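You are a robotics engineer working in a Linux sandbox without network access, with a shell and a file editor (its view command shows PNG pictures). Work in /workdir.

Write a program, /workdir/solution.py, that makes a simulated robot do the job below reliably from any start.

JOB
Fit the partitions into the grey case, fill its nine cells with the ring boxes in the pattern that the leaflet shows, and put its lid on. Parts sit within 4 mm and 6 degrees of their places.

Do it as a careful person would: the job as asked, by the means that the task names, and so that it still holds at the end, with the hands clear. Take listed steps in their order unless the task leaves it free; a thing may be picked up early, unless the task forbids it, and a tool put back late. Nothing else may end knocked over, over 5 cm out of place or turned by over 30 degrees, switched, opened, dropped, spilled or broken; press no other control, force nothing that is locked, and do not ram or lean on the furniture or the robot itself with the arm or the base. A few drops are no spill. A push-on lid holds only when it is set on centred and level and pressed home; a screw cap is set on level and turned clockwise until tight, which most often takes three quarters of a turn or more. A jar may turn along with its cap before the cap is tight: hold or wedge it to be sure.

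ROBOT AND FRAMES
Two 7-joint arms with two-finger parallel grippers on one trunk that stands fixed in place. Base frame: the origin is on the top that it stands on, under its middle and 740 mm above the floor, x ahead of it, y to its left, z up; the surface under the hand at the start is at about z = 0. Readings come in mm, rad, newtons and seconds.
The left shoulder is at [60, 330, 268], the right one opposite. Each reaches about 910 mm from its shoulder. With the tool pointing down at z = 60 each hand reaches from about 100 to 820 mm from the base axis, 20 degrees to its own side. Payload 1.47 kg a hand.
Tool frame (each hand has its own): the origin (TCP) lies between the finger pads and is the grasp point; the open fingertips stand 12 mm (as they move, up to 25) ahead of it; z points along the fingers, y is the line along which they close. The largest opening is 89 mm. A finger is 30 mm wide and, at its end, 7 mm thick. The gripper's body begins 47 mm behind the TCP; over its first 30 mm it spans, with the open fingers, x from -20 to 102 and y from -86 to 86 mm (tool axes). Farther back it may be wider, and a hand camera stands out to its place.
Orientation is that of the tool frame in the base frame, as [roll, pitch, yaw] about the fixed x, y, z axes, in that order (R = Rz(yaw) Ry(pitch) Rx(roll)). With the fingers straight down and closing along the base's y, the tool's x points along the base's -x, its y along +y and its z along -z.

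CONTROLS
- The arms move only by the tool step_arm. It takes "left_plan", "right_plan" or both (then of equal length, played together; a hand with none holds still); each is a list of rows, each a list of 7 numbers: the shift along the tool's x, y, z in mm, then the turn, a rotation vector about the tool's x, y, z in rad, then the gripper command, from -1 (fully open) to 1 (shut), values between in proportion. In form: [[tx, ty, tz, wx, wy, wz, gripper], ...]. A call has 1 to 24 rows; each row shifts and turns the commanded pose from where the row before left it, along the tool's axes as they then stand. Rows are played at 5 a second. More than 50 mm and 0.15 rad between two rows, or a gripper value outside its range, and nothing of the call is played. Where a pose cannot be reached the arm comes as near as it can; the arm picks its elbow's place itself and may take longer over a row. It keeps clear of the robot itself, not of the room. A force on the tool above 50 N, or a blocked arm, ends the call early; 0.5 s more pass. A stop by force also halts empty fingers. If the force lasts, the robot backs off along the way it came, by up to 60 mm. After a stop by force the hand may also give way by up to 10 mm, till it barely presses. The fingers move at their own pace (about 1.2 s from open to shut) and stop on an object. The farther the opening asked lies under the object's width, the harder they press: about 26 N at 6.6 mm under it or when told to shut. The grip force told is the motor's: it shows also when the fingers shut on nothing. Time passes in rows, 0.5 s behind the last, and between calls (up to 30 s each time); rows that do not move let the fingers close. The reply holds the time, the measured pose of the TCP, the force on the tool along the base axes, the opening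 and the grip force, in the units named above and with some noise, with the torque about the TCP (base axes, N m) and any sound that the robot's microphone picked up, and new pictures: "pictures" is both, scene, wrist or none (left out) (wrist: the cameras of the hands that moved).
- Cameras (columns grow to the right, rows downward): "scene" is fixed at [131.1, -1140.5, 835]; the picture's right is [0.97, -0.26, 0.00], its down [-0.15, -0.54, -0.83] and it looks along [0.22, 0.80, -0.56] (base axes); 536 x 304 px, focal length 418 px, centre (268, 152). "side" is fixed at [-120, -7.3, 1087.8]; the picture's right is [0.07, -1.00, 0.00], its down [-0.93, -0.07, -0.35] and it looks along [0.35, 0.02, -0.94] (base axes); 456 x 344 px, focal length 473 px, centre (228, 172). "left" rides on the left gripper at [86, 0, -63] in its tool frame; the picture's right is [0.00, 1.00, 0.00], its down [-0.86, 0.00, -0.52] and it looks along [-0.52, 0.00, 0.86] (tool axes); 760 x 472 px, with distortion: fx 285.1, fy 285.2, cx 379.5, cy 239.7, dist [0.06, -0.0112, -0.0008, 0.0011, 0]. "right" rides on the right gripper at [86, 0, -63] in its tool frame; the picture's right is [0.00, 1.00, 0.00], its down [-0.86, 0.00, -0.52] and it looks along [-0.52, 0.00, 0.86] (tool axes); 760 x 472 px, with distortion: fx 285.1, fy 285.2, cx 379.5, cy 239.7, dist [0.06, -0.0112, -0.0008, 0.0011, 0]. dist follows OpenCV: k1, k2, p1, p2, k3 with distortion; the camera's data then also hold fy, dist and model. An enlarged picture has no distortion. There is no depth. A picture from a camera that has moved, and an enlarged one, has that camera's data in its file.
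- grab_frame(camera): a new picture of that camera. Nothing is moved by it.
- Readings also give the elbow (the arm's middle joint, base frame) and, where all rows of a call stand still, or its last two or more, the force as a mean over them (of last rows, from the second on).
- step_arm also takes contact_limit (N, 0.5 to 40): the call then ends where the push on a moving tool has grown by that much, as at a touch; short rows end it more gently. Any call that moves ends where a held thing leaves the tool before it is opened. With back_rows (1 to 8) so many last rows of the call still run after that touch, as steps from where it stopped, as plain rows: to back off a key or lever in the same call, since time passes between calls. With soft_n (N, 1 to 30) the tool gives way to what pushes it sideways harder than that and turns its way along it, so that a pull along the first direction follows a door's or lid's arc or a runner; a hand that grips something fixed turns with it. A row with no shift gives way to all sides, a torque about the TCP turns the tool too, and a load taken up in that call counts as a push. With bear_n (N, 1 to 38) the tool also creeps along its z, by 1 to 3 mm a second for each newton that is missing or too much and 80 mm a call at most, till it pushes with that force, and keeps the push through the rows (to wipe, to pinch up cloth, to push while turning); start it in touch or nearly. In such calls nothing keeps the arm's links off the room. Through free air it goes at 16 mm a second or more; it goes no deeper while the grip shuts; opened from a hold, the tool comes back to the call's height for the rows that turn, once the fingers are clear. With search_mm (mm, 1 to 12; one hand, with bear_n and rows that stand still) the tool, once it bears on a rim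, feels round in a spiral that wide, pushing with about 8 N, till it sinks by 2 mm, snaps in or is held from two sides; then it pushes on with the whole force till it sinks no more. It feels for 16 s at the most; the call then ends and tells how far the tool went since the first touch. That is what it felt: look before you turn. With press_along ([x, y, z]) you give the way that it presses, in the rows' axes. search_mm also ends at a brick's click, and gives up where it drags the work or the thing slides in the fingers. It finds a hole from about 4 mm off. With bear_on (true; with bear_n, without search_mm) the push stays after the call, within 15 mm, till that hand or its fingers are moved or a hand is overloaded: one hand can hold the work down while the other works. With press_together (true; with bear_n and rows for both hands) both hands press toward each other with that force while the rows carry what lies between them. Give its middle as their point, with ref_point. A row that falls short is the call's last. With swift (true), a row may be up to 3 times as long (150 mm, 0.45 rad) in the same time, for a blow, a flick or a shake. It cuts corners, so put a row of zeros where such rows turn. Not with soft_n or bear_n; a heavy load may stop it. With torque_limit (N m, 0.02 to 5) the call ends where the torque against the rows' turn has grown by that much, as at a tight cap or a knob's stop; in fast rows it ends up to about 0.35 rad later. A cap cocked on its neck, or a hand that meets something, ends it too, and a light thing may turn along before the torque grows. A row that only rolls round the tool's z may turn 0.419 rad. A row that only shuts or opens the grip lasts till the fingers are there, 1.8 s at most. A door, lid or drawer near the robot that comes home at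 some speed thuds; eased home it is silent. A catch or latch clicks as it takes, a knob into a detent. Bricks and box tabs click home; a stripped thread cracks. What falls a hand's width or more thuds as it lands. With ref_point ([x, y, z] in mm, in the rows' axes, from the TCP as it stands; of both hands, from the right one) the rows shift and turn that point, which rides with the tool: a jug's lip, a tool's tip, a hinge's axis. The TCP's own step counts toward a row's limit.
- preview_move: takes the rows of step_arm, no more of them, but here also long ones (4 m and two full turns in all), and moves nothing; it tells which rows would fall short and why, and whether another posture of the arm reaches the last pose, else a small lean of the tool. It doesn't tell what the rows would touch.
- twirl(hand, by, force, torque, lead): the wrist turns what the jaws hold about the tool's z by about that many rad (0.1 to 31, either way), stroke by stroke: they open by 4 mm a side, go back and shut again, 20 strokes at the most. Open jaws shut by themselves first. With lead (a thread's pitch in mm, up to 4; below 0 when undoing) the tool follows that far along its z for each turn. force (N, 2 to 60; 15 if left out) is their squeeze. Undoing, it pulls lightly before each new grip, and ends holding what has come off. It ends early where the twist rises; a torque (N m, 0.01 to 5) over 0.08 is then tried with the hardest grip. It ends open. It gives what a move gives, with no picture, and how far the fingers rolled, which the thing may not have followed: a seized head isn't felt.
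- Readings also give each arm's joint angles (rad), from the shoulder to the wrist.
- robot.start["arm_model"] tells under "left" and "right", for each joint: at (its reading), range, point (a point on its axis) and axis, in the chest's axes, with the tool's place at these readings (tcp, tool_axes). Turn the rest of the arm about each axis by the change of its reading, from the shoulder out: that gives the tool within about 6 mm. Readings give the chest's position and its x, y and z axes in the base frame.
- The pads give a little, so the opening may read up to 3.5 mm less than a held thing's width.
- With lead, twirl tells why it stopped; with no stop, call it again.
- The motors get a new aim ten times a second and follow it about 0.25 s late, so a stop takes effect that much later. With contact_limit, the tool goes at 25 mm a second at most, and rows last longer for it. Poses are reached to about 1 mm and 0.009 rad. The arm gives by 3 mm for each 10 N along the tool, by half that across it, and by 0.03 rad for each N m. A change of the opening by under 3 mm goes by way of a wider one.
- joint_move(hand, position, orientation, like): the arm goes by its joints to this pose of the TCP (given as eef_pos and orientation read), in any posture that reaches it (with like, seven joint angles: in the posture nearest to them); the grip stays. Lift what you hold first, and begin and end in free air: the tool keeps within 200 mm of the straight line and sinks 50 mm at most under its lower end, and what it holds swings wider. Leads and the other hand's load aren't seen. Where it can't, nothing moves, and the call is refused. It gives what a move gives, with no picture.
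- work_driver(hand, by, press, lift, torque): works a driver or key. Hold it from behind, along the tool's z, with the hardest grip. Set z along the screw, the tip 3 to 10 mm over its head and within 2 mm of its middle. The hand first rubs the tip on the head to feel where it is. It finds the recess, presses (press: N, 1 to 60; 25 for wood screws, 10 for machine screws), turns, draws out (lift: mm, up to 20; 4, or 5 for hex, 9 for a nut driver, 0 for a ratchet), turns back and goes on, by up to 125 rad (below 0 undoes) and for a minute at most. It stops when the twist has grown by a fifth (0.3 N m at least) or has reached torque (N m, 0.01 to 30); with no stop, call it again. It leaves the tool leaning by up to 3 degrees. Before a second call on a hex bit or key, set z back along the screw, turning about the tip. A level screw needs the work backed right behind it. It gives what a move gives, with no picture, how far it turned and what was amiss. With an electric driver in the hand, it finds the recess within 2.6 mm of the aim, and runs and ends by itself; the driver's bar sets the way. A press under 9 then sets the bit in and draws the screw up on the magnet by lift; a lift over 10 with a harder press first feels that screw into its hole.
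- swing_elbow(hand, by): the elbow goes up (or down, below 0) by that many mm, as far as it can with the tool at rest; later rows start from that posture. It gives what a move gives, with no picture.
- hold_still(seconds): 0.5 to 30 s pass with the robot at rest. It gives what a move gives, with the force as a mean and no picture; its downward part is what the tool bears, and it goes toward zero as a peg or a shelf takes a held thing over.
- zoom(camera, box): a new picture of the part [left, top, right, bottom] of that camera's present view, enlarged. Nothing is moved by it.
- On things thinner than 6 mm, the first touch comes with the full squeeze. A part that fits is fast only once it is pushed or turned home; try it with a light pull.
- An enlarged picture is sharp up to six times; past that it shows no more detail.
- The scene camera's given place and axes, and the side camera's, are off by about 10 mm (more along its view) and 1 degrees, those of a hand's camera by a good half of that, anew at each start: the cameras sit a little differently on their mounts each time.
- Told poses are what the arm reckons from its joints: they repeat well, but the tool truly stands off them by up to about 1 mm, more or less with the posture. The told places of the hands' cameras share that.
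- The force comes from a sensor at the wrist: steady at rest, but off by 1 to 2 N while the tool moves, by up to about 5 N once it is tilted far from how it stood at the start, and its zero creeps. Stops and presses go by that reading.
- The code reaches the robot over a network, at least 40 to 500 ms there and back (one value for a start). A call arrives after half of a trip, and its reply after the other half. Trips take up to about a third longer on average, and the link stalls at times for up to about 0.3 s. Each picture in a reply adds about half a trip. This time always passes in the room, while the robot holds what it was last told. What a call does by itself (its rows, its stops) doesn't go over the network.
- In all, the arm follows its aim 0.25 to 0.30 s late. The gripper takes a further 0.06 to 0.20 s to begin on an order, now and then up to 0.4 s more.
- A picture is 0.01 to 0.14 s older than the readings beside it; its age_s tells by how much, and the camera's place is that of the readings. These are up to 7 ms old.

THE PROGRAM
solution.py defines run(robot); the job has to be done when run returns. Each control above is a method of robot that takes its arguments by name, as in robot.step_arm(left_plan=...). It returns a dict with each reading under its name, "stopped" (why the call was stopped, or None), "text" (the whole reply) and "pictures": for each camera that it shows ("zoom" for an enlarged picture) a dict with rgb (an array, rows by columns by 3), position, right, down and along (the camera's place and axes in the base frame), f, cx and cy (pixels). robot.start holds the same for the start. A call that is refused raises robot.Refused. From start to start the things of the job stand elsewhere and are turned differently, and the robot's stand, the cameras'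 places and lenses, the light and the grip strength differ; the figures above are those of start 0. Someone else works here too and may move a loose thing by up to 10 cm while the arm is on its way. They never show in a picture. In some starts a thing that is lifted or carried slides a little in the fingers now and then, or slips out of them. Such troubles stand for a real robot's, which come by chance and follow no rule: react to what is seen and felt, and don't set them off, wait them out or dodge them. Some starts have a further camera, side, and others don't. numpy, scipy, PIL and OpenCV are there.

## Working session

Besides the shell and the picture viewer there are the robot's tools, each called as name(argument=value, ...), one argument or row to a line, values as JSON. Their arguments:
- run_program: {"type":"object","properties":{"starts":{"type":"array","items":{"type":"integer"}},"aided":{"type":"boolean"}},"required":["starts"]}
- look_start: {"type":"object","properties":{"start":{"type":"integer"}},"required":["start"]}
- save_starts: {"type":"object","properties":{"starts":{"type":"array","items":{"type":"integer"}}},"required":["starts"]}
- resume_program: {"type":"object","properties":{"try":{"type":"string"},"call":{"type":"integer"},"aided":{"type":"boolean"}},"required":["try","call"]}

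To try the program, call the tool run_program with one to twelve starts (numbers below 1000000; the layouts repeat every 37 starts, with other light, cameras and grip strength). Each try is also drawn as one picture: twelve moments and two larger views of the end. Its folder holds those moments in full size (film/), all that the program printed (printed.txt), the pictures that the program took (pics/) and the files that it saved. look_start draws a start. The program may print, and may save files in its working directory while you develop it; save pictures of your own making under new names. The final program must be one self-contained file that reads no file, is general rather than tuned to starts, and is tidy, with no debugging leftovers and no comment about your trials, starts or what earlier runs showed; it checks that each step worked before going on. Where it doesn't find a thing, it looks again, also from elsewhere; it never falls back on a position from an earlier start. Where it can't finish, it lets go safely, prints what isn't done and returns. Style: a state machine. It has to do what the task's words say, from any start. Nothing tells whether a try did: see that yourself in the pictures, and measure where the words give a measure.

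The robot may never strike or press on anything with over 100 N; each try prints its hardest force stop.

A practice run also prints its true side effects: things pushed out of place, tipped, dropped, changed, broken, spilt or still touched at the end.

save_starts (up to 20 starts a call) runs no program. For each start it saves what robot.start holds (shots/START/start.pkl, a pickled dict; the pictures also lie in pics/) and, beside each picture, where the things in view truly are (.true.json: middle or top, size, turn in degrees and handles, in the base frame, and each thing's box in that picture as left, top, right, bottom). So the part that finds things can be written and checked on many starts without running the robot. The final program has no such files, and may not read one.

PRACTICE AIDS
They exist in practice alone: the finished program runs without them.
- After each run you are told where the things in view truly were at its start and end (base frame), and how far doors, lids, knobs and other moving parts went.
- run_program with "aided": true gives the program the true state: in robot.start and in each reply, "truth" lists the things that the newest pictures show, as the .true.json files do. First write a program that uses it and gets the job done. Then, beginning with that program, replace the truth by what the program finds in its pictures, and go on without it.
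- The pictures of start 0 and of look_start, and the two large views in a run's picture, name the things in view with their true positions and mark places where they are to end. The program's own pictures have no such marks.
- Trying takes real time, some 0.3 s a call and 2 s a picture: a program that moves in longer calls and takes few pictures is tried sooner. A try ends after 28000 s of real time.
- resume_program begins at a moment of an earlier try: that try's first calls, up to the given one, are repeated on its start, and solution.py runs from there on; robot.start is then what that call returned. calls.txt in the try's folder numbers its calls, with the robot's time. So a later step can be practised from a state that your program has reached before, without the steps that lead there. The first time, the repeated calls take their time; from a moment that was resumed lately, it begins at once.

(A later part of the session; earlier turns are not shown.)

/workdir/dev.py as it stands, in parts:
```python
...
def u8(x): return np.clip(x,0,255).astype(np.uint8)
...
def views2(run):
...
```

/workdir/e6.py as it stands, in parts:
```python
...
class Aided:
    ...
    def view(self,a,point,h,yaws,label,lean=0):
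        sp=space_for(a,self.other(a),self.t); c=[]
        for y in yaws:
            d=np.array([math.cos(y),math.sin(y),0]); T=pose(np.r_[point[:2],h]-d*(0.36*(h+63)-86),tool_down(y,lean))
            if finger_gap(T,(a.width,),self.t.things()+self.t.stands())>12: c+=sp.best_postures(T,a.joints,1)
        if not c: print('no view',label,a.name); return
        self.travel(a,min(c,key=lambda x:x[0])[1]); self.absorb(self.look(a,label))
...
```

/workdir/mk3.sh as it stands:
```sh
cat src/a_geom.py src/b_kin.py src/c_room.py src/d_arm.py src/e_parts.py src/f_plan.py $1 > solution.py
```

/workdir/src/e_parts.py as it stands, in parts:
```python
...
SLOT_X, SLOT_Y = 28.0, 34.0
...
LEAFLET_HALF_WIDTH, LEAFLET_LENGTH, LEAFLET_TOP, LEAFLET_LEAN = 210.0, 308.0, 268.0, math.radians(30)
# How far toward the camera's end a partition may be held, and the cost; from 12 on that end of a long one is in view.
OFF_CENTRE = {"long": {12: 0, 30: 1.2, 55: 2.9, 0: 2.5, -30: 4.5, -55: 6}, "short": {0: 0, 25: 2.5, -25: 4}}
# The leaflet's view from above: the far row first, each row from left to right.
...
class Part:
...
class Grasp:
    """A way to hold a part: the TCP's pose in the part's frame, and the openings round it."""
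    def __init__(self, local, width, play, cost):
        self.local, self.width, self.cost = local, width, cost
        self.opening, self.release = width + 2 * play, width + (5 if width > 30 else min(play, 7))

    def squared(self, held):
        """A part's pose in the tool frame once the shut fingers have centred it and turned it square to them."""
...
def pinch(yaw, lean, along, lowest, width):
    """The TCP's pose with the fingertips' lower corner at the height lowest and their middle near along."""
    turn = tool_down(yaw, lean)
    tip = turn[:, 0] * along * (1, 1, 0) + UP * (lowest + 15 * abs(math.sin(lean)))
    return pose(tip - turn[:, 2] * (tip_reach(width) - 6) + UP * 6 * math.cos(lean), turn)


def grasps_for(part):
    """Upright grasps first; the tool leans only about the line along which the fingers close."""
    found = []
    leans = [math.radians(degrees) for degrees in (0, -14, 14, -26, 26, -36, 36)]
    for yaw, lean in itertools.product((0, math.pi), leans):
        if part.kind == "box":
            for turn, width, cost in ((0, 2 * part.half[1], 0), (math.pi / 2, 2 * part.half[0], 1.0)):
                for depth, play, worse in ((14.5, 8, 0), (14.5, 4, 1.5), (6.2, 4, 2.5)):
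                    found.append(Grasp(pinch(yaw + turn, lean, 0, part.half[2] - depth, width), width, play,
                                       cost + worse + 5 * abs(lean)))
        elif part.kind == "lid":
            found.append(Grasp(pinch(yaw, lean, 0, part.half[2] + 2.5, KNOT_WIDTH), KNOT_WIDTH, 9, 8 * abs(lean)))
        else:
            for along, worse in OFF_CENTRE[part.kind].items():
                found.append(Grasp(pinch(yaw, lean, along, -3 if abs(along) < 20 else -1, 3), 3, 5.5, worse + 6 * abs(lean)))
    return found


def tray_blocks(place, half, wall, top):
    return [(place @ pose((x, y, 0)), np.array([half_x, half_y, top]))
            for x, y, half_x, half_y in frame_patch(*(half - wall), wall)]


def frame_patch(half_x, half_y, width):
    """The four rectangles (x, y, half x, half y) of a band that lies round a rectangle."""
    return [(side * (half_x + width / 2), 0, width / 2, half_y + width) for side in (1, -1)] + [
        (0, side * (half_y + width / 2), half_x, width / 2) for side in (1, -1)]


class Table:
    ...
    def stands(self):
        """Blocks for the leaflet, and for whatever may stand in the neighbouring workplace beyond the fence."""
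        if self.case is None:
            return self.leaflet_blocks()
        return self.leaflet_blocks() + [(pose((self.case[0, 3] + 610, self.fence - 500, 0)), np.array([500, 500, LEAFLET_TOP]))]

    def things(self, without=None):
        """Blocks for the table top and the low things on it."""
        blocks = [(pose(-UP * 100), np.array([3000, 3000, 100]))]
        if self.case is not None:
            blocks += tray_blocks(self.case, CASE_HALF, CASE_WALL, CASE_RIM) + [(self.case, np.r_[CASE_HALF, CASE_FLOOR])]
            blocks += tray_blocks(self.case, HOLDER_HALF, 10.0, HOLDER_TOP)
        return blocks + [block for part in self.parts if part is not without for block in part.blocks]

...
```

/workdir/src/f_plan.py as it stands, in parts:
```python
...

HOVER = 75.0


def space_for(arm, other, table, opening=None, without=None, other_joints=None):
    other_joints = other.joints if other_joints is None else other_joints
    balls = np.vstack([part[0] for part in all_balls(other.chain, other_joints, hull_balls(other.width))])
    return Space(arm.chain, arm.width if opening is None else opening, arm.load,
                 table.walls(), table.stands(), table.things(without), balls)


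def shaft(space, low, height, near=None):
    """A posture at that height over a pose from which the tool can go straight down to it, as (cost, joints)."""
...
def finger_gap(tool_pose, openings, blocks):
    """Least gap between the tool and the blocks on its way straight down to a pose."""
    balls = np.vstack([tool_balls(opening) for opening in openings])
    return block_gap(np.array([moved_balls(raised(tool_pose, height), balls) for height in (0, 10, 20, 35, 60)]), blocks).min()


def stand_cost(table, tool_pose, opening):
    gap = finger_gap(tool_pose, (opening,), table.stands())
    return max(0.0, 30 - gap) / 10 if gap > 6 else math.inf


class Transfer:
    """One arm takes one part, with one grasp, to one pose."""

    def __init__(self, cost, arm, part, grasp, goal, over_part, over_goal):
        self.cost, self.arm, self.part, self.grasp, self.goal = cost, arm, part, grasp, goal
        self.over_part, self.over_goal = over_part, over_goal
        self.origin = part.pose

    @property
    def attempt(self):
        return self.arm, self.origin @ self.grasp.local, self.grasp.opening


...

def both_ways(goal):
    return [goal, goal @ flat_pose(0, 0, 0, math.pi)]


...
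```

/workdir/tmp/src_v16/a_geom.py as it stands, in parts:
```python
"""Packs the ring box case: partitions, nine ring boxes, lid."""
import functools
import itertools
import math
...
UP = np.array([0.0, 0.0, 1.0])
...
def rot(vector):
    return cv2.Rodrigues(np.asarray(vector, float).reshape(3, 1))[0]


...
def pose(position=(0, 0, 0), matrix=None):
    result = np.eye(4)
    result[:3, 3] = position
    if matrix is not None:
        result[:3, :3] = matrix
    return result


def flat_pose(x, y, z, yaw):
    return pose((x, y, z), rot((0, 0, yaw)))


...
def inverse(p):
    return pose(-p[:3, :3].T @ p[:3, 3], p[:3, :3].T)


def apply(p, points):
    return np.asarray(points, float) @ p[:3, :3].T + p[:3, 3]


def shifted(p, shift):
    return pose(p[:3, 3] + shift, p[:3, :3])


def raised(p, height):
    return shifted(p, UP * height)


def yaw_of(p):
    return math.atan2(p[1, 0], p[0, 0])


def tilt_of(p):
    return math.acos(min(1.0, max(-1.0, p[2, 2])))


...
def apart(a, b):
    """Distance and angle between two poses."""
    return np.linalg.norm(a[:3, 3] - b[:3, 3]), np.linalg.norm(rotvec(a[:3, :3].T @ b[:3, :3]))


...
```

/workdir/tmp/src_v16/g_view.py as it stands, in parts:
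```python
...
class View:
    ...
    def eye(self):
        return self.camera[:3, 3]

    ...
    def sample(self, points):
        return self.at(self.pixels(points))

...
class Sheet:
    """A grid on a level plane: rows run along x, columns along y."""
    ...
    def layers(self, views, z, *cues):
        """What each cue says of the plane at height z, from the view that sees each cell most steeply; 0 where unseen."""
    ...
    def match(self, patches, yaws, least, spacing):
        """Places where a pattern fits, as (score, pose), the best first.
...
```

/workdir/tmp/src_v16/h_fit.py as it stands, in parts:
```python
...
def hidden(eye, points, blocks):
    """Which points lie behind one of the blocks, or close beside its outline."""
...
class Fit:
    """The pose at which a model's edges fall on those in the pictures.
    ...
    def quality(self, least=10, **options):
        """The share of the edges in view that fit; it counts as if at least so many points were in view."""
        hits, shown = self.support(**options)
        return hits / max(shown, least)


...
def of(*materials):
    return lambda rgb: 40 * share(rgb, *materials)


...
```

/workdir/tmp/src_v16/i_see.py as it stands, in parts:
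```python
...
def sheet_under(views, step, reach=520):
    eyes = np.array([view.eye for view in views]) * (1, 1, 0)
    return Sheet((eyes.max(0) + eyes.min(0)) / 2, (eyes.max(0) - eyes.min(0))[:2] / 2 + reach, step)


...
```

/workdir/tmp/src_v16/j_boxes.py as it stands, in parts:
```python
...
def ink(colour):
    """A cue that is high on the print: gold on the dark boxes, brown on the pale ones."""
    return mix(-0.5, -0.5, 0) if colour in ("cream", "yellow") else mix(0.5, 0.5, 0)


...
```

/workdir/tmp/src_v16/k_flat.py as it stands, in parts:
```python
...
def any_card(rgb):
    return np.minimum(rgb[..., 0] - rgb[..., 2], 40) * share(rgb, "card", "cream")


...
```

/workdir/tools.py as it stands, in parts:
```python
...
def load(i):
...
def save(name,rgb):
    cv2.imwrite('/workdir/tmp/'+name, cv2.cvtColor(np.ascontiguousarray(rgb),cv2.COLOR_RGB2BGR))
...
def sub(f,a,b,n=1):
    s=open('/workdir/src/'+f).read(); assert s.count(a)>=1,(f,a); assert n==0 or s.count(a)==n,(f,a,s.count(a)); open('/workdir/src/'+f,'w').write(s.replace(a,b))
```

View /workdir/tmp/a.png

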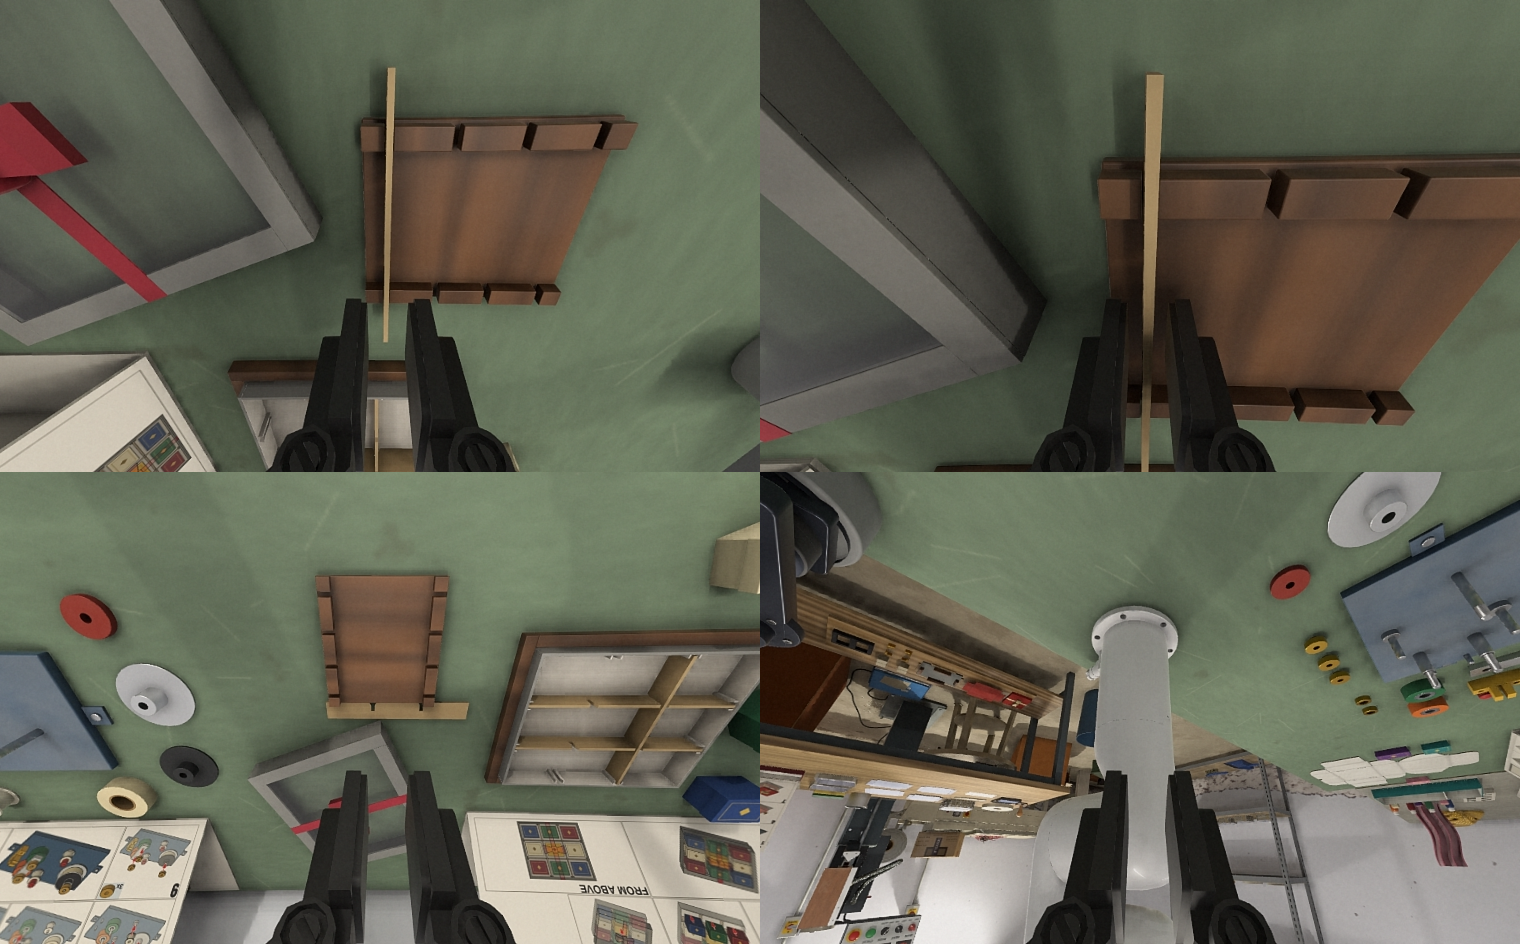

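```bash
cd /workdir && for d in runs/01[2-9]_* runs/02[0-5]_*; do f=$d/log.txt; [ -f $f ] || f=$d/printed.txt; echo "== $d $(grep -c 'grasp$' $f) grasps"; awk '/\] grasp$/{n++} /-> /{last=$0} /left the tool/{print "   SLIP at grasp", n, substr(last,1,110); print "      ", substr($0,1,30), substr($0, index($0,"pos ["),40)} /held: /{ if (match($0,/vs expected \[[^]]*\]/)) {s=substr($0,RSTART+13,RLENGTH-14); split(s,a," "); t=$NF; if (a[1]^2+a[2]^2+a[3]^2>9 || t>3) print "   slide at grasp", n, substr(last,8,30), substr($0,index($0,"err"),100)} }' $f; done
```

```text
== runs/012_start0 13 grasps
   slide at grasp 12 green ring box at (-56, 0) in  err [-0.3  0.2 -0.9] yaw -0.4 vs expected [-0.3  3.  -1.9] yaw -0.2 tilt 1.1
== runs/013_start16 0 grasps
== runs/014_start38 14 grasps
== runs/014_start49 17 grasps
   SLIP at grasp 2     -> long partition at (-28, 0) in the case: left cost 3.4 from [ 229.4 -365.6   17. ] yaw -90.0 tilt 0.0 gr
           #40 stopped step_arm: stop pos [ 229.7 -352.6   77.8] F [ 0.2  0.4 
   slide at grasp 11 cream ring box at (0, -68) in  err [ 0.8 -0.3 -0.7] yaw 0.3 vs expected [-0.4  1.4 -3.5] yaw -0.0 tilt 0.5
   slide at grasp 16 red ring box at (56, -68) in t err [ 1.5 -1.1 -0.7] yaw 0.2 vs expected [ 1.5  0.4 -4. ] yaw 0.2 tilt 0.3
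== runs/014_start53 16 grasps
   SLIP at grasp 1     -> long partition at (28, 0) in the case: left cost 5.4 from [ 214.3 -365.1   17. ] yaw -89.9 tilt 0.0 gra
           #25 stopped step_arm: stop pos [ 212.3 -352.5   76.7] F [-0.4 -0.4 
== runs/015_start49 0 grasps
== runs/016_start57 14 grasps
== runs/016_start58 16 grasps
   slide at grasp 5 blue ring box at (56, 68) in t err [ 0.2 -0.8 -0.9] yaw -0.6 vs expected [ 0.8 -0.6 -0.6] yaw -0.4 tilt 6.9
== runs/016_start61 15 grasps
== runs/016_start67 15 grasps
   slide at grasp 7 red ring box at (56, -68) in t err [-0.1  1.2 -0.8] yaw 0.1 vs expected [-0.9 -1.  -3.4] yaw 0.1 tilt 0.9
   SLIP at grasp 10     -> cream ring box at (0, -68) in the case: right cost 2.7 from [229.8 127.3  20. ] yaw 11.2 tilt 0.0 grasp
           #160 stopped joint_move: s pos [320.  -85.2 116.2] F [-0.3  0.5 -0.
   slide at grasp 11 cream ring box at (0, -68) in  err [-1.2  1.3  0.4] yaw 0.2 vs expected [-0.3 -0.  -8.3] yaw 0.1 tilt 1.8
== runs/016_start86 16 grasps
== runs/016_start90 16 grasps
   SLIP at grasp 4     -> short partition at (0, -34) in the case: left cost 4.3 from [ 247.2 -364.5   17. ] yaw -90.0 tilt 0.0 g
           #80 stopped joint_move: st pos [ 310.6 -219.8   93.2] F [ 0.2 -0.4 
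   slide at grasp 11 cream ring box at (0, -68) in  err [-0.6 -1.3 -0.2] yaw -0.0 vs expected [-0.  -1.  -7.9] yaw 0.0 tilt 1.7
   slide at grasp 16 lid at (0, 0) in the case: rig err [1.4 2.3 0.3] yaw -0.3 vs expected [ 0.3  0.8 -2.9] yaw 0.0 tilt 0.6
== runs/017_start86 0 grasps
== runs/018_start86 0 grasps
== runs/019_start86 0 grasps
== runs/020_start86 0 grasps
== runs/021_start111 0 grasps
== runs/021_start150 0 grasps
== runs/022_start86 0 grasps
== runs/023_start86 0 grasps
== runs/024_start86 0 grasps
== runs/025_start188 16 grasps
   slide at grasp 8 cream ring box at (0, 68) in t err [ 0.1  0.5 -0.3] yaw -0.4 vs expected [-0.8 -0.9 -6.1] yaw 0.0 tilt 1.1
   slide at grasp 12 green ring box at (-56, 0) in  err [ 0.7  0.4 -0.4] yaw 0.0 vs expected [ 0.5  0.6 -7.2] yaw -0.1 tilt 0.7
== runs/025_start189 14 grasps
== runs/025_start190 20 grasps
   SLIP at grasp 7     -> green ring box at (56, 0) in the case: right cost 1.1 from [233.8 115.4  20. ] yaw 171.2 tilt 0.0 grasp
           #139 stopped joint_move: s pos [ 421.  -108.9  105.1] F [0.6 0.  0.
   slide at grasp 9 red ring box at (56, -68) in t err [ 0.2 -1.  -1. ] yaw 0.0 vs expected [-0.6 -1.1 -2.8] yaw 0.2 tilt 0.3
   slide at grasp 13 red ring box at (-56, 68) in t err [ 0.2 -3.9 -2.3] yaw 0.6 vs expected [-3.6 -1.  -1.9] yaw 0.5 tilt 1.2
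== runs/025_start193 15 grasps
== runs/025_start194 15 grasps
   slide at grasp 5 blue ring box at (56, 68) in t err [-1.2 -0.8 -0.7] yaw 0.2 vs expected [-1.9  0.2 -1.1] yaw 0.1 tilt 6.7
== runs/025_start195 14 grasps
   slide at grasp 14 lid at (0, 0) in the case: rig err [ 0.2 -0.1  0.6] yaw -0.2 vs expected [-0.1  0.3 -9.6] yaw 0.0 tilt 0.5
== runs/025_start196 17 grasps
   slide at grasp 5 blue ring box at (56, 68) in t err [ 0.3  1.  -0.9] yaw 0.3 vs expected [ 0.6 -0.2 -0.9] yaw 0.1 tilt 6.8
== runs/025_start197 16 grasps
   slide at grasp 1 long partition at (28, 0) in t err [-0.9  2.8 -0.5] yaw 0.1 vs expected [-6.2  0.   0. ] yaw 0.1 tilt 0.0
== runs/025_start198 4 grasps
   SLIP at grasp 4     -> short partition at (0, -34) in the case: left cost 1.4 from [ 332.8 -115.5   17. ] yaw -89.7 tilt 0.0 g
           #77 stopped joint_move: st pos [371.2  76.4  92. ] F [ 1.   2.4 -1.
== runs/025_start199 16 grasps
   slide at grasp 5 blue ring box at (56, 68) in t err [-0.4  1.  -0.9] yaw -0.5 vs expected [ 0.2 -0.4 -0.8] yaw -0.3 tilt 6.8
   slide at grasp 6 green ring box at (56, 0) in t err [-0.8  1.  -1. ] yaw -0.4 vs expected [-0.3 -0.4 -0.9] yaw -0.1 tilt 6.9
   slide at grasp 7 red ring box at (56, -68) in t err [-0.6  0.4 -1. ] yaw -0.1 vs expected [ 0.  -0.4 -0.9] yaw -0.1 tilt 6.6
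   slide at grasp 12 green ring box at (-56, 0) in  err [-0.8  1.1 -1.1] yaw -0.3 vs expected [ 1.2 -0.3 -1. ] yaw -0.0 tilt 6.7
== runs/025_start202 14 grasps
   slide at grasp 13 blue ring box at (-56, -68) in err [ 0.6 -2.1 -0.6] yaw -0.0 vs expected [-0.6 -0.8 -0.6] yaw -0.1 tilt 7.0
== runs/025_start203 14 grasps
```

```bash
cd /workdir && python -c "
from dev import *
for run in ('025_start199','025_start194','025_start196','025_start202'):
    L=views2(run)
    for i,r in enumerate(L):
        if r['state']=='line_up' and r['part'][0]=='box':
            e=r['tool']@r['held']
            x=min(r['truth'],key=lambda x:np.linalg.norm(np.array(x['centre'])-e[:3,3]))
            if x['tilt']>2 or tilt_of(e)>0.03: print(run,i,x['name'],x['tilt'],'expected tilt',round(math.degrees(tilt_of(e)),1),'tool tilt',round(180-math.degrees(tilt_of(r['tool'])),1),r['width'])
"; grep -n -B12 -A12 "tilt 6.8" runs/025_start199/log.txt | cut -c1-200 | head -60
```

```text
025_start199 27 blue ring box 7 expected tilt 0.2 tool tilt 6.9 39.2
025_start199 32 green ring box 7 expected tilt 0.1 tool tilt 6.9 39.2
025_start199 37 red ring box 6 expected tilt 0.1 tool tilt 6.5 39.2
025_start199 58 green ring box 7 expected tilt 0.2 tool tilt 6.4 39.2
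025_start194 27 blue ring box 7 expected tilt 0.2 tool tilt 6.6 39.3
025_start196 27 blue ring box 7 expected tilt 0.1 tool tilt 6.8 39.3
025_start202 63 blue ring box 7 expected tilt 0.1 tool tilt 7.0 39.1
154-[164s #82] choose
155-    -> blue ring box at (56, 68) in the case: left cost 1.6 from [154.2  -4.3  20. ] yaw 55.5 tilt 0.0 grasp [ 0.   0.  29.5] w 40.0 open 56.0 tilt 0
156-[164s #82] approach
157-    pic 24 call 86 tool [153.5  -3.4 125. ]
158-    measure blue ring box: [154.8  -4.   20. ] yaw 55.7 tilt 0.0 err [-0.2  0.   0. ] yaw -0.3
159-    saw 1, known 13
160-[169s #86] reach
161-    pic 25 call 88 tool [154.   -3.9  49.4]
162-[173s #88] grasp
163-[178s #90] carry
164-[181s #91] line_up
165-    pic 26 call 93 tool [369.4  56.5 104.7]
166:    held: [369.6  57.   74.1] yaw 89.5 tilt 6.8 err [-0.4  1.  -0.9] yaw -0.5 vs expected [ 0.2 -0.4 -0.8] yaw -0.3 tilt 6.8
167-    case ok True moved [0.  0.1] -0.03 err [-0.3  0.3] -0.18
168-    pic 27 call 95 tool [368.6  60.7 105.5]
169-    held: [369.2  57.5  75.1] yaw 90.1 tilt 0.1 err [-0.8  0.5 -0.9] yaw 0.1 vs expected [ 0.  0. -0.] yaw 0.1 tilt 0.3
170-    case ok True moved [-0.   0.1] 0.01 err [-0.3  0.4] -0.17
171-[183s #95] set_box
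172-    #96 stopped step_arm: stopped in row 15 (left hand): the force on the tool changed by as much as was asked; the commanded pose now lies on the row's line, as far along as the tool got pos [369
173-    lowered: gap 2.0 F [-0.4  0.   1.3] T [ 6. -2.  2.]
174-[187s #96] release
175-[191s #99] verify
176-    pic 28 call 100 tool [368.4  61.  115.4]
177-    case ok True moved [-0.1  0.1] -0.02 err [-0.4  0.6] -0.19
178-    measure blue ring box: [369.7  55.3  23. ] yaw 90.5 tilt 0.0 err [-0.3  0.3  0. ] yaw -0.5
--
180-[191s #100] choose
181-    -> green ring box at (56, 0) in the case: left cost 1.3 from [389.  243.3  20. ] yaw 173.4 tilt 0.0 grasp [ 0.   0.  29.5] w 40.0 open 56.0 tilt 0
182-[191s #100] approach
183-    pic 29 call 104 tool [388.3 242.8 124.7]
184-    measure green ring box: [387.5 242.9  20. ] yaw 173.2 tilt 0.0 err [-1.5 -0.1  0. ] yaw 0.2
185-    saw 4, known 13
186-[195s #104] reach
187-    pic 30 call 106 tool [386.6 242.   49.7]
188-[200s #106] grasp
189-[204s #108] carry
190-[207s #109] line_up
191-    pic 31 call 111 tool [368.7 -10.8 104.9]
192:    held: [369.2 -11.   74. ] yaw 89.6 tilt 6.8 err [-0.8  1.  -1. ] yaw -0.4 vs expected [-0.3 -0.4 -0.9] yaw -0.1 tilt 6.9
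193-    case ok True moved [ 0.1 -0. ] 0.07 err [-0.3  0.6] -0.12
194-    pic 32 call 113 tool [367.9  -6.2 105.3]
195-    held: [368.4 -10.   74.5] yaw 90.5 tilt 0.3 err [-0.6  1.  -1.5] yaw 0.5 vs expected [ 0.1 -0.  -0.2] yaw 0.4 tilt 0.3
196-    case ok True moved [0.1 0.2] -0.02 err [-0.2  0.8] -0.14
197-[210s #113] set_box
198-    #114 stopped step_arm: stopped in row 16 (left hand): the force on the tool changed by as much as was asked; the commanded pose now lies on the row's line, as far along as the tool got pos [36
199-    lowered: gap 2.0 F [-0.2 -0.3  0.8] T [ 3. -4.  1.]
200-[214s #114] release
201-[218s #117] verify
202-    pic 33 call 118 tool [368.2  -6.  116. ]
203-    case ok True moved [ 0.3 -0.3] -0.04 err [0.1 0.5] -0.18
204-    measure green ring box: [369.1 -12.4  23. ] yaw 89.2 tilt 0.0 err [-0.9  0.6  0. ] yaw 0.2
```

```bash
cd /workdir && cat > t_hp.py <<'E'
from dev import *
for run in sorted(os.listdir('runs')):
    if not os.path.exists(f'runs/{run}/log2.pkl') or int(run[:3])<int(sys.argv[1]): continue
    L=pickle.load(open(f'runs/{run}/log2.pkl','rb'))
    for i,r in enumerate(L):
        if r['state']=='line_up' and r['part'][0] in('long','short') and r['truth']:
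            e=r['tool']@r['held']
            c=[x for x in r['truth'] if r['part'][0] in x['name']]
            x=min(c,key=lambda x:np.linalg.norm(np.array(x['centre'])-e[:3,3]))
            d=apply(inverse(e),x['centre']); s=np.sign((inverse(r['tool'])@e)[0,0])
            if abs(d[0])>2.4 or abs(d[2])>1.6 or x['tilt']>1: print(run,i,x['name'],'true-expected (x toward camera)',d*(s,1,1),'tilt',x['tilt'],x['foot_top_z'],r['width'])
E
python t_hp.py 0
```

```text
016_start90 18 short partition true-expected (x toward camera) [-0.58 -0.37 -3.01] tilt 1 [31.0, 54.0] 2.7
016_start90 25 short partition true-expected (x toward camera) [-1.47 -0.75  8.85] tilt 0 [44.0, 67.0] 2.7
025_start190 14 long partition true-expected (x toward camera) [-2.72  0.92  0.65] tilt 0 [35.0, 57.0] 2.7
025_start190 24 short partition true-expected (x toward camera) [-0.09  0.92  1.73] tilt 2 [34.0, 60.0] 2.7
025_start190 25 short partition true-expected (x toward camera) [-0.13  0.68  2.28] tilt 4 [31.0, 65.0] 2.7
025_start195 19 short partition true-expected (x toward camera) [-0.05  0.26 -0.46] tilt 2 [30.0, 57.0] 3.2
025_start197 11 long partition true-expected (x toward camera) [3.33 0.93 0.43] tilt 1 [34.0, 59.0] 2.9
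025_start197 12 long partition true-expected (x toward camera) [-2.78  1.18 -0.41] tilt 1 [34.0, 59.0] 2.9
025_start197 17 long partition true-expected (x toward camera) [ 2.45  0.39 -0.67] tilt 0 [35.0, 58.0] 2.9
025_start197 26 short partition true-expected (x toward camera) [-2.48  1.51  0.36] tilt 0 [35.0, 57.0] 2.9
025_start203 18 short partition true-expected (x toward camera) [ 0.17  1.42 -2.46] tilt 0 [32.0, 55.0] 3.0
```

```bash
cd /workdir && cp -r src tmp/src_v17 && grep -h "case \[.*reach" runs/025_*/log.txt | grep -c False; grep -h "case \[.*reach" runs/025_*/log.txt | grep -E "True" | grep False | cut -c1-60; python - <<'E'
from dev import *
L=views2('025_start198')
v=L[23]['view']()
s=Sheet((350,-100,0),(40,100),0.2)
c,_=v.sample(s.points+UP*3)
v2=L[19]['view']()
# seated long partition face
P=np.stack(np.meshgrid(np.arange(30,-5,-0.2),np.arange(-100,100.01,0.2),indexing='ij'),-1)
pts=np.stack([np.full(P.shape[:2],392.5),139+P[...,1],P[...,0]],-1)
c2,_=v2.sample(pts)
save('a.png',u8(np.vstack([c,c2])*1.3))
E
```

```text
12
```

View /workdir/tmp/a.png

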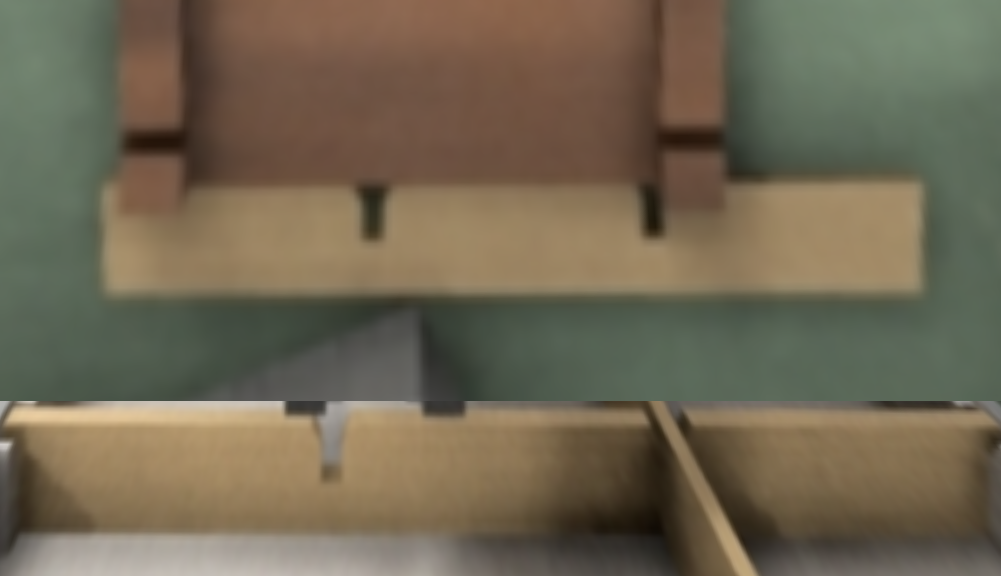

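```bash
cd /workdir && python - <<'E'
from tools import *
# geometry
sub('a_geom.py','''def yaw_of(p):''','''def withdrawn(tool_pose, distance):
    """The tool moved along the plane of its pads, as steeply upward as that allows."""
    way = UP - tool_pose[:3, 1] * tool_pose[2, 1]
    return shifted(tool_pose, distance * way / np.linalg.norm(way))


def yaw_of(p):''')
sub('a_geom.py','import functools\n','import copy\nimport functools\n')
# parts
sub('e_parts.py','''# How far toward the camera's end a partition may be held, and the cost; from 12 on that end of a long one is in view.
OFF_CENTRE = {"long": {12: 0, 30: 1.2, 55: 2.9, 0: 2.5, -30: 4.5, -55: 6}, "short": {0: 0, 25: 2.5, -25: 4}}''',
'''# How far toward the camera's end a partition may be held, and the cost; from 20 on that end of a long one is well in view.
OFF_CENTRE = {"long": {20: 0, 35: 1.2, 55: 2.9, 0: 3, -30: 4.5, -55: 6}, "short": {3: 0, 53: 3, -53: 6}}
NOTCH = {"long": (SLOT_Y, 1), "short": (SLOT_X, -1)}  # how far from the middle, and whether it opens up or down''')
sub('e_parts.py','-3 if abs(along) < 20 else -1','-3 if abs(along) < 25 else -1')
sub('e_parts.py','''        self.opening, self.release = width + 2 * play, width + (5 if width > 30 else min(play, 7))
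''','''        self.opening, self.release = width + 2 * play, width + (5 if width > 30 else min(play, 7))
        self.anywhere = False  # whether a failure with it tells against all grasps at that spot
''')
sub('e_parts.py','''def tray_blocks(''','''def edge_pinches(part):
    """Ways to pinch a partition that lies flat by its long edges, near one end, with the fingertips at its underside."""
    found, width = [], 2 * part.half[2]
    for end, yaw, (inset, play, cost) in itertools.product((1, -1), (0, math.pi), ((14, 5, 0), (3, 5, 1.5), (30, 5, 2), (8, 2.5, 3))):
        x, y, z = apply(part.pose, (end * (part.half[0] - inset), 0, 0))
        underside = max(0.0, z - np.abs(part.pose[2, 1:3]) @ part.half[1:])
        pick = flat_pose(x, y, 0, yaw_of(part.pose)) @ pinch(yaw, 0, 0, underside + 1, width)
        found.append(Grasp(inverse(part.pose) @ pick, width, play, cost))
    return found


def tray_blocks(''')
sub('e_parts.py','''        self.anywhere = False  # whether a failure with it tells against all grasps at that spot
''','')
E
cat > /tmp/new_plan.py <<'E'
class Transfer:
    """One arm takes one part, with one grasp, to one pose."""

    def __init__(self, cost, arm, part, grasp, goal, over_part, over_goal):
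        self.cost, self.arm, self.part, self.grasp, self.goal = cost, arm, part, grasp, goal
        self.over_part, self.over_goal = over_part, over_goal
        self.origin = part.pose
        self.onward = None  # the other arm's transfer, if that takes the part over

    @property
    def attempt(self):
        return self.arm, self.origin @ self.grasp.local, self.grasp.opening


def failures(shunned, arm, pick, opening):
    """How often that arm has failed with much the same pick."""
    return sum(who is arm and wide == opening and np.allclose(apart(where, pick), 0, atol=(6, 0.15))
               for who, where, wide in shunned)


def best_transfer(hands, table, part, grasps, goals, shunned, limit=math.inf):
    """The best way to bring the part to one of the poses, or None; picks that keep going wrong cost more.

    Each of the hands is (cost, arm, the other arm, its joints during the pick); after the pick the other arm is parked."""
    best, around = None, table.things(without=part)
    for grasp in sorted(grasps, key=lambda grasp: grasp.cost):
        if grasp.cost + 1.5 > limit:
            break
        pick = part.pose @ grasp.local
        gap = finger_gap(pick, (grasp.opening, grasp.width), around)
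        base = grasp.cost + max(0.0, 4 - gap) / 3 + stand_cost(table, pick, grasp.opening)
        if gap < 0.8 or abs(pick[2, 1]) > 0.7 or base + 1.5 > limit:
            continue
        drops = [(goal, goal @ grasp.local) for goal in goals if finger_gap(goal @ grasp.local, (grasp.width,), around) > 0.5]
        for swap, arm, other, other_joints in hands:
            extra = swap + 2 * max(0, failures(shunned, arm, pick, grasp.opening) - 1)
            if not drops or base + extra + 1.5 > limit:
                continue
            start_cost, start = shaft(space_for(arm, other, table, grasp.opening, part, other_joints), pick, HOVER)
            space = space_for(arm, other, table, grasp.opening, part, other.parking)
            for goal, drop in drops:
                cost = base + extra + start_cost + stand_cost(table, drop, grasp.release)
                if cost + 0.7 < limit:
                    end_cost, end = shaft(space, drop, OVER_GOAL, start)
                    if cost + end_cost < limit:
                        limit = cost + end_cost
                        best = Transfer(limit, arm, part, grasp, goal, start, end)
    return best


def direct_transfer(arms, table, part, goal, shunned, limit):
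    """By one arm alone; the first is preferred."""
    hands = [(swap, arm, other, other.parking)
             for swap, (arm, other) in zip((0.0, 0.8), itertools.permutations(arms)) if arm.calibrated]
    return best_transfer(hands, table, part, grasps_for(part), both_ways(goal), shunned, limit)


def handed_transfer(arms, table, part, goal, shunned):
    """For a partition that lies flat: one hand pinches it and holds it upright in the air, the other takes it from there."""
    pinches, cleared, best = edge_pinches(part), copy.copy(table), None
    cleared.parts = [other for other in table.parts if other is not part]
    for grasp in pinches:
        grasp.cost += 4 * sum(apart(where, part.pose @ grasp.local)[0] < 8 for _, where, _ in shunned)
    for (giver, taker), yaw in itertools.product(itertools.permutations(arms), (0, -0.7, 0.7)):
        limit = best.cost if best else math.inf
        first = best_transfer([(0, giver, taker, taker.parking)], table, part, pinches,
                              both_ways(flat_pose(*MEETING, yaw)), [], limit - 2)
        if first and taker.calibrated:
            offered = Part(part.kind, raised(first.goal, OVER_GOAL))
            first.onward = best_transfer([(first.cost, taker, giver, first.over_goal)], cleared, offered,
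                                         grasps_for(offered), both_ways(goal), [], limit)
            if first.onward:
                best, first.cost, first.onward.part = first, first.onward.cost, part
    return best


E
python - <<'E'
s=open('/workdir/src/f_plan.py').read()
a=s.index('class Transfer:'); b=s.index('def both_ways')
s=s[:a]+open('/tmp/new_plan.py').read()+s[b:]
s=s.replace('HOVER = 75.0\n','HOVER, OVER_GOAL = 75.0, 52.0\nMEETING = 330.0, 0.0, 170.0  # where one hand offers a part to the other\n')
open('/workdir/src/f_plan.py','w').write(s)
E
cat > src/k_loose.py <<'E'


# ---------------------------------------------------------------- finding parts that have fallen

def surface(part):
    return of(part.colour) if part.kind == "box" else any_card


def known_blocks(table):
    return [(place, half + 2) for part in table.parts for place, half in part.blocks] + table.stands()


def spot_fallen(view, table, part):
    """The rough place of a patch of the part's colour and size that no known part explains, or None."""
    sheet, (length, narrow, wide) = sheet_under([view], 2.0, 300), part.half
    own, = sheet.layers([view], 0, lambda rgb: surface(part)(rgb) > 20)
    own *= ~hidden(view.eye, sheet.points.reshape(-1, 3), known_blocks(table)).reshape(own.shape)
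    own *= sheet.points[..., 1] > table.fence - 30
    rim = 14 if part.kind == "box" else 8
    patches = [(own, 0.8, [(0, 0, length - 4, narrow)]), (own, 0.2, [(0, 0, length, wide)]),
               (own, -0.8, frame_patch(length + rim, wide + rim, 8))]
    found = sheet.match(patches, np.radians(np.arange(0, 180, 3)), 0.42, 100)
    return found[0][1] if found else None


def top_mark(views, part, place):
    """How well the pictures agree with this way up: a box has its diamond on top, a partition has its notches at one edge."""
    if part.kind != "box":
        along, opens = NOTCH[part.kind]
        spots = [[(end * along, 0, edge * opens * depth) for end in (1, -1) for depth in (5, 7, 9)] for edge in (-1, 1)]
        return sum(np.subtract(*any_card(view.sample(apply(place, spots))[0]).mean(1)) for view in views)
    angles = np.linspace(0, 2 * math.pi, 12, endpoint=False)
    spots = [np.column_stack([radius * np.cos(angles), radius * np.sin(angles), np.full(12, part.half[2])]) for radius in (2, 10.5)]
    facing = [view for view in views if apply(inverse(place), view.eye)[2] - part.half[2] > 0.2 * view.eye[2]]
    return max((np.subtract(*np.median(ink(part.colour)(view.sample(apply(place, spots))[0]), 1)) for view in facing), default=6)


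def fit_fallen(views, table, part, rough):
    """The pose of a part that may lie in any way, from its outline in several views; or None."""
    quarter = math.pi / 2
    if part.kind == "box":
        starts = [pose(UP * z, rot((0, 0, yaw)) @ rot((0, pitch, 0))) for z, pitch in ((22, 0), (29, quarter))
                  for yaw in np.radians((0, 30, -30, 60, -60, 90))]
        loose, step = (10, 10, 10, 0.2, 0.2, 0.2), 1
    else:
        starts = [pose(UP * z, rot((roll, 0, 0))) for z in (4, 18, 32) for roll in (0, 0.8, -0.8, quarter)]
        loose, step = (12, 12, 12, 0.5, 0.1, 0.1), 2
    model = functools.partial(outline, part.half, surface(part))
    fits = [Fit(views, model, rough @ start, loose, (24, 12, 6), known_blocks(table)) for start in starts]
    fits = [Fit(views, model, fit.pose, loose, (6, 3, 2), known_blocks(table)) for fit in sorted(fits, key=lambda fit: -fit.quality(60))[:3]]
    best = max(fits, key=lambda fit: fit.quality(60, within=1))
    if best.quality(60) < 0.55:
        return None
    rolled = [best.pose @ pose(matrix=rot((turn * quarter, 0, 0))) for turn in range(0, 4, step)]
    if part.kind != "box" and abs(best.pose[2, 2]) > 0.85:
        return min(rolled, key=tilt_of)
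    return max(rolled, key=lambda place: top_mark(views, part, place))
E
ls src
```

```text
a_geom.py
b_kin.py
c_room.py
d_arm.py
e_parts.py
f_plan.py
g_view.py
h_fit.py
i_see.py
j_boxes.py
k_flat.py
k_loose.py
l_survey.py
m_job.py
```

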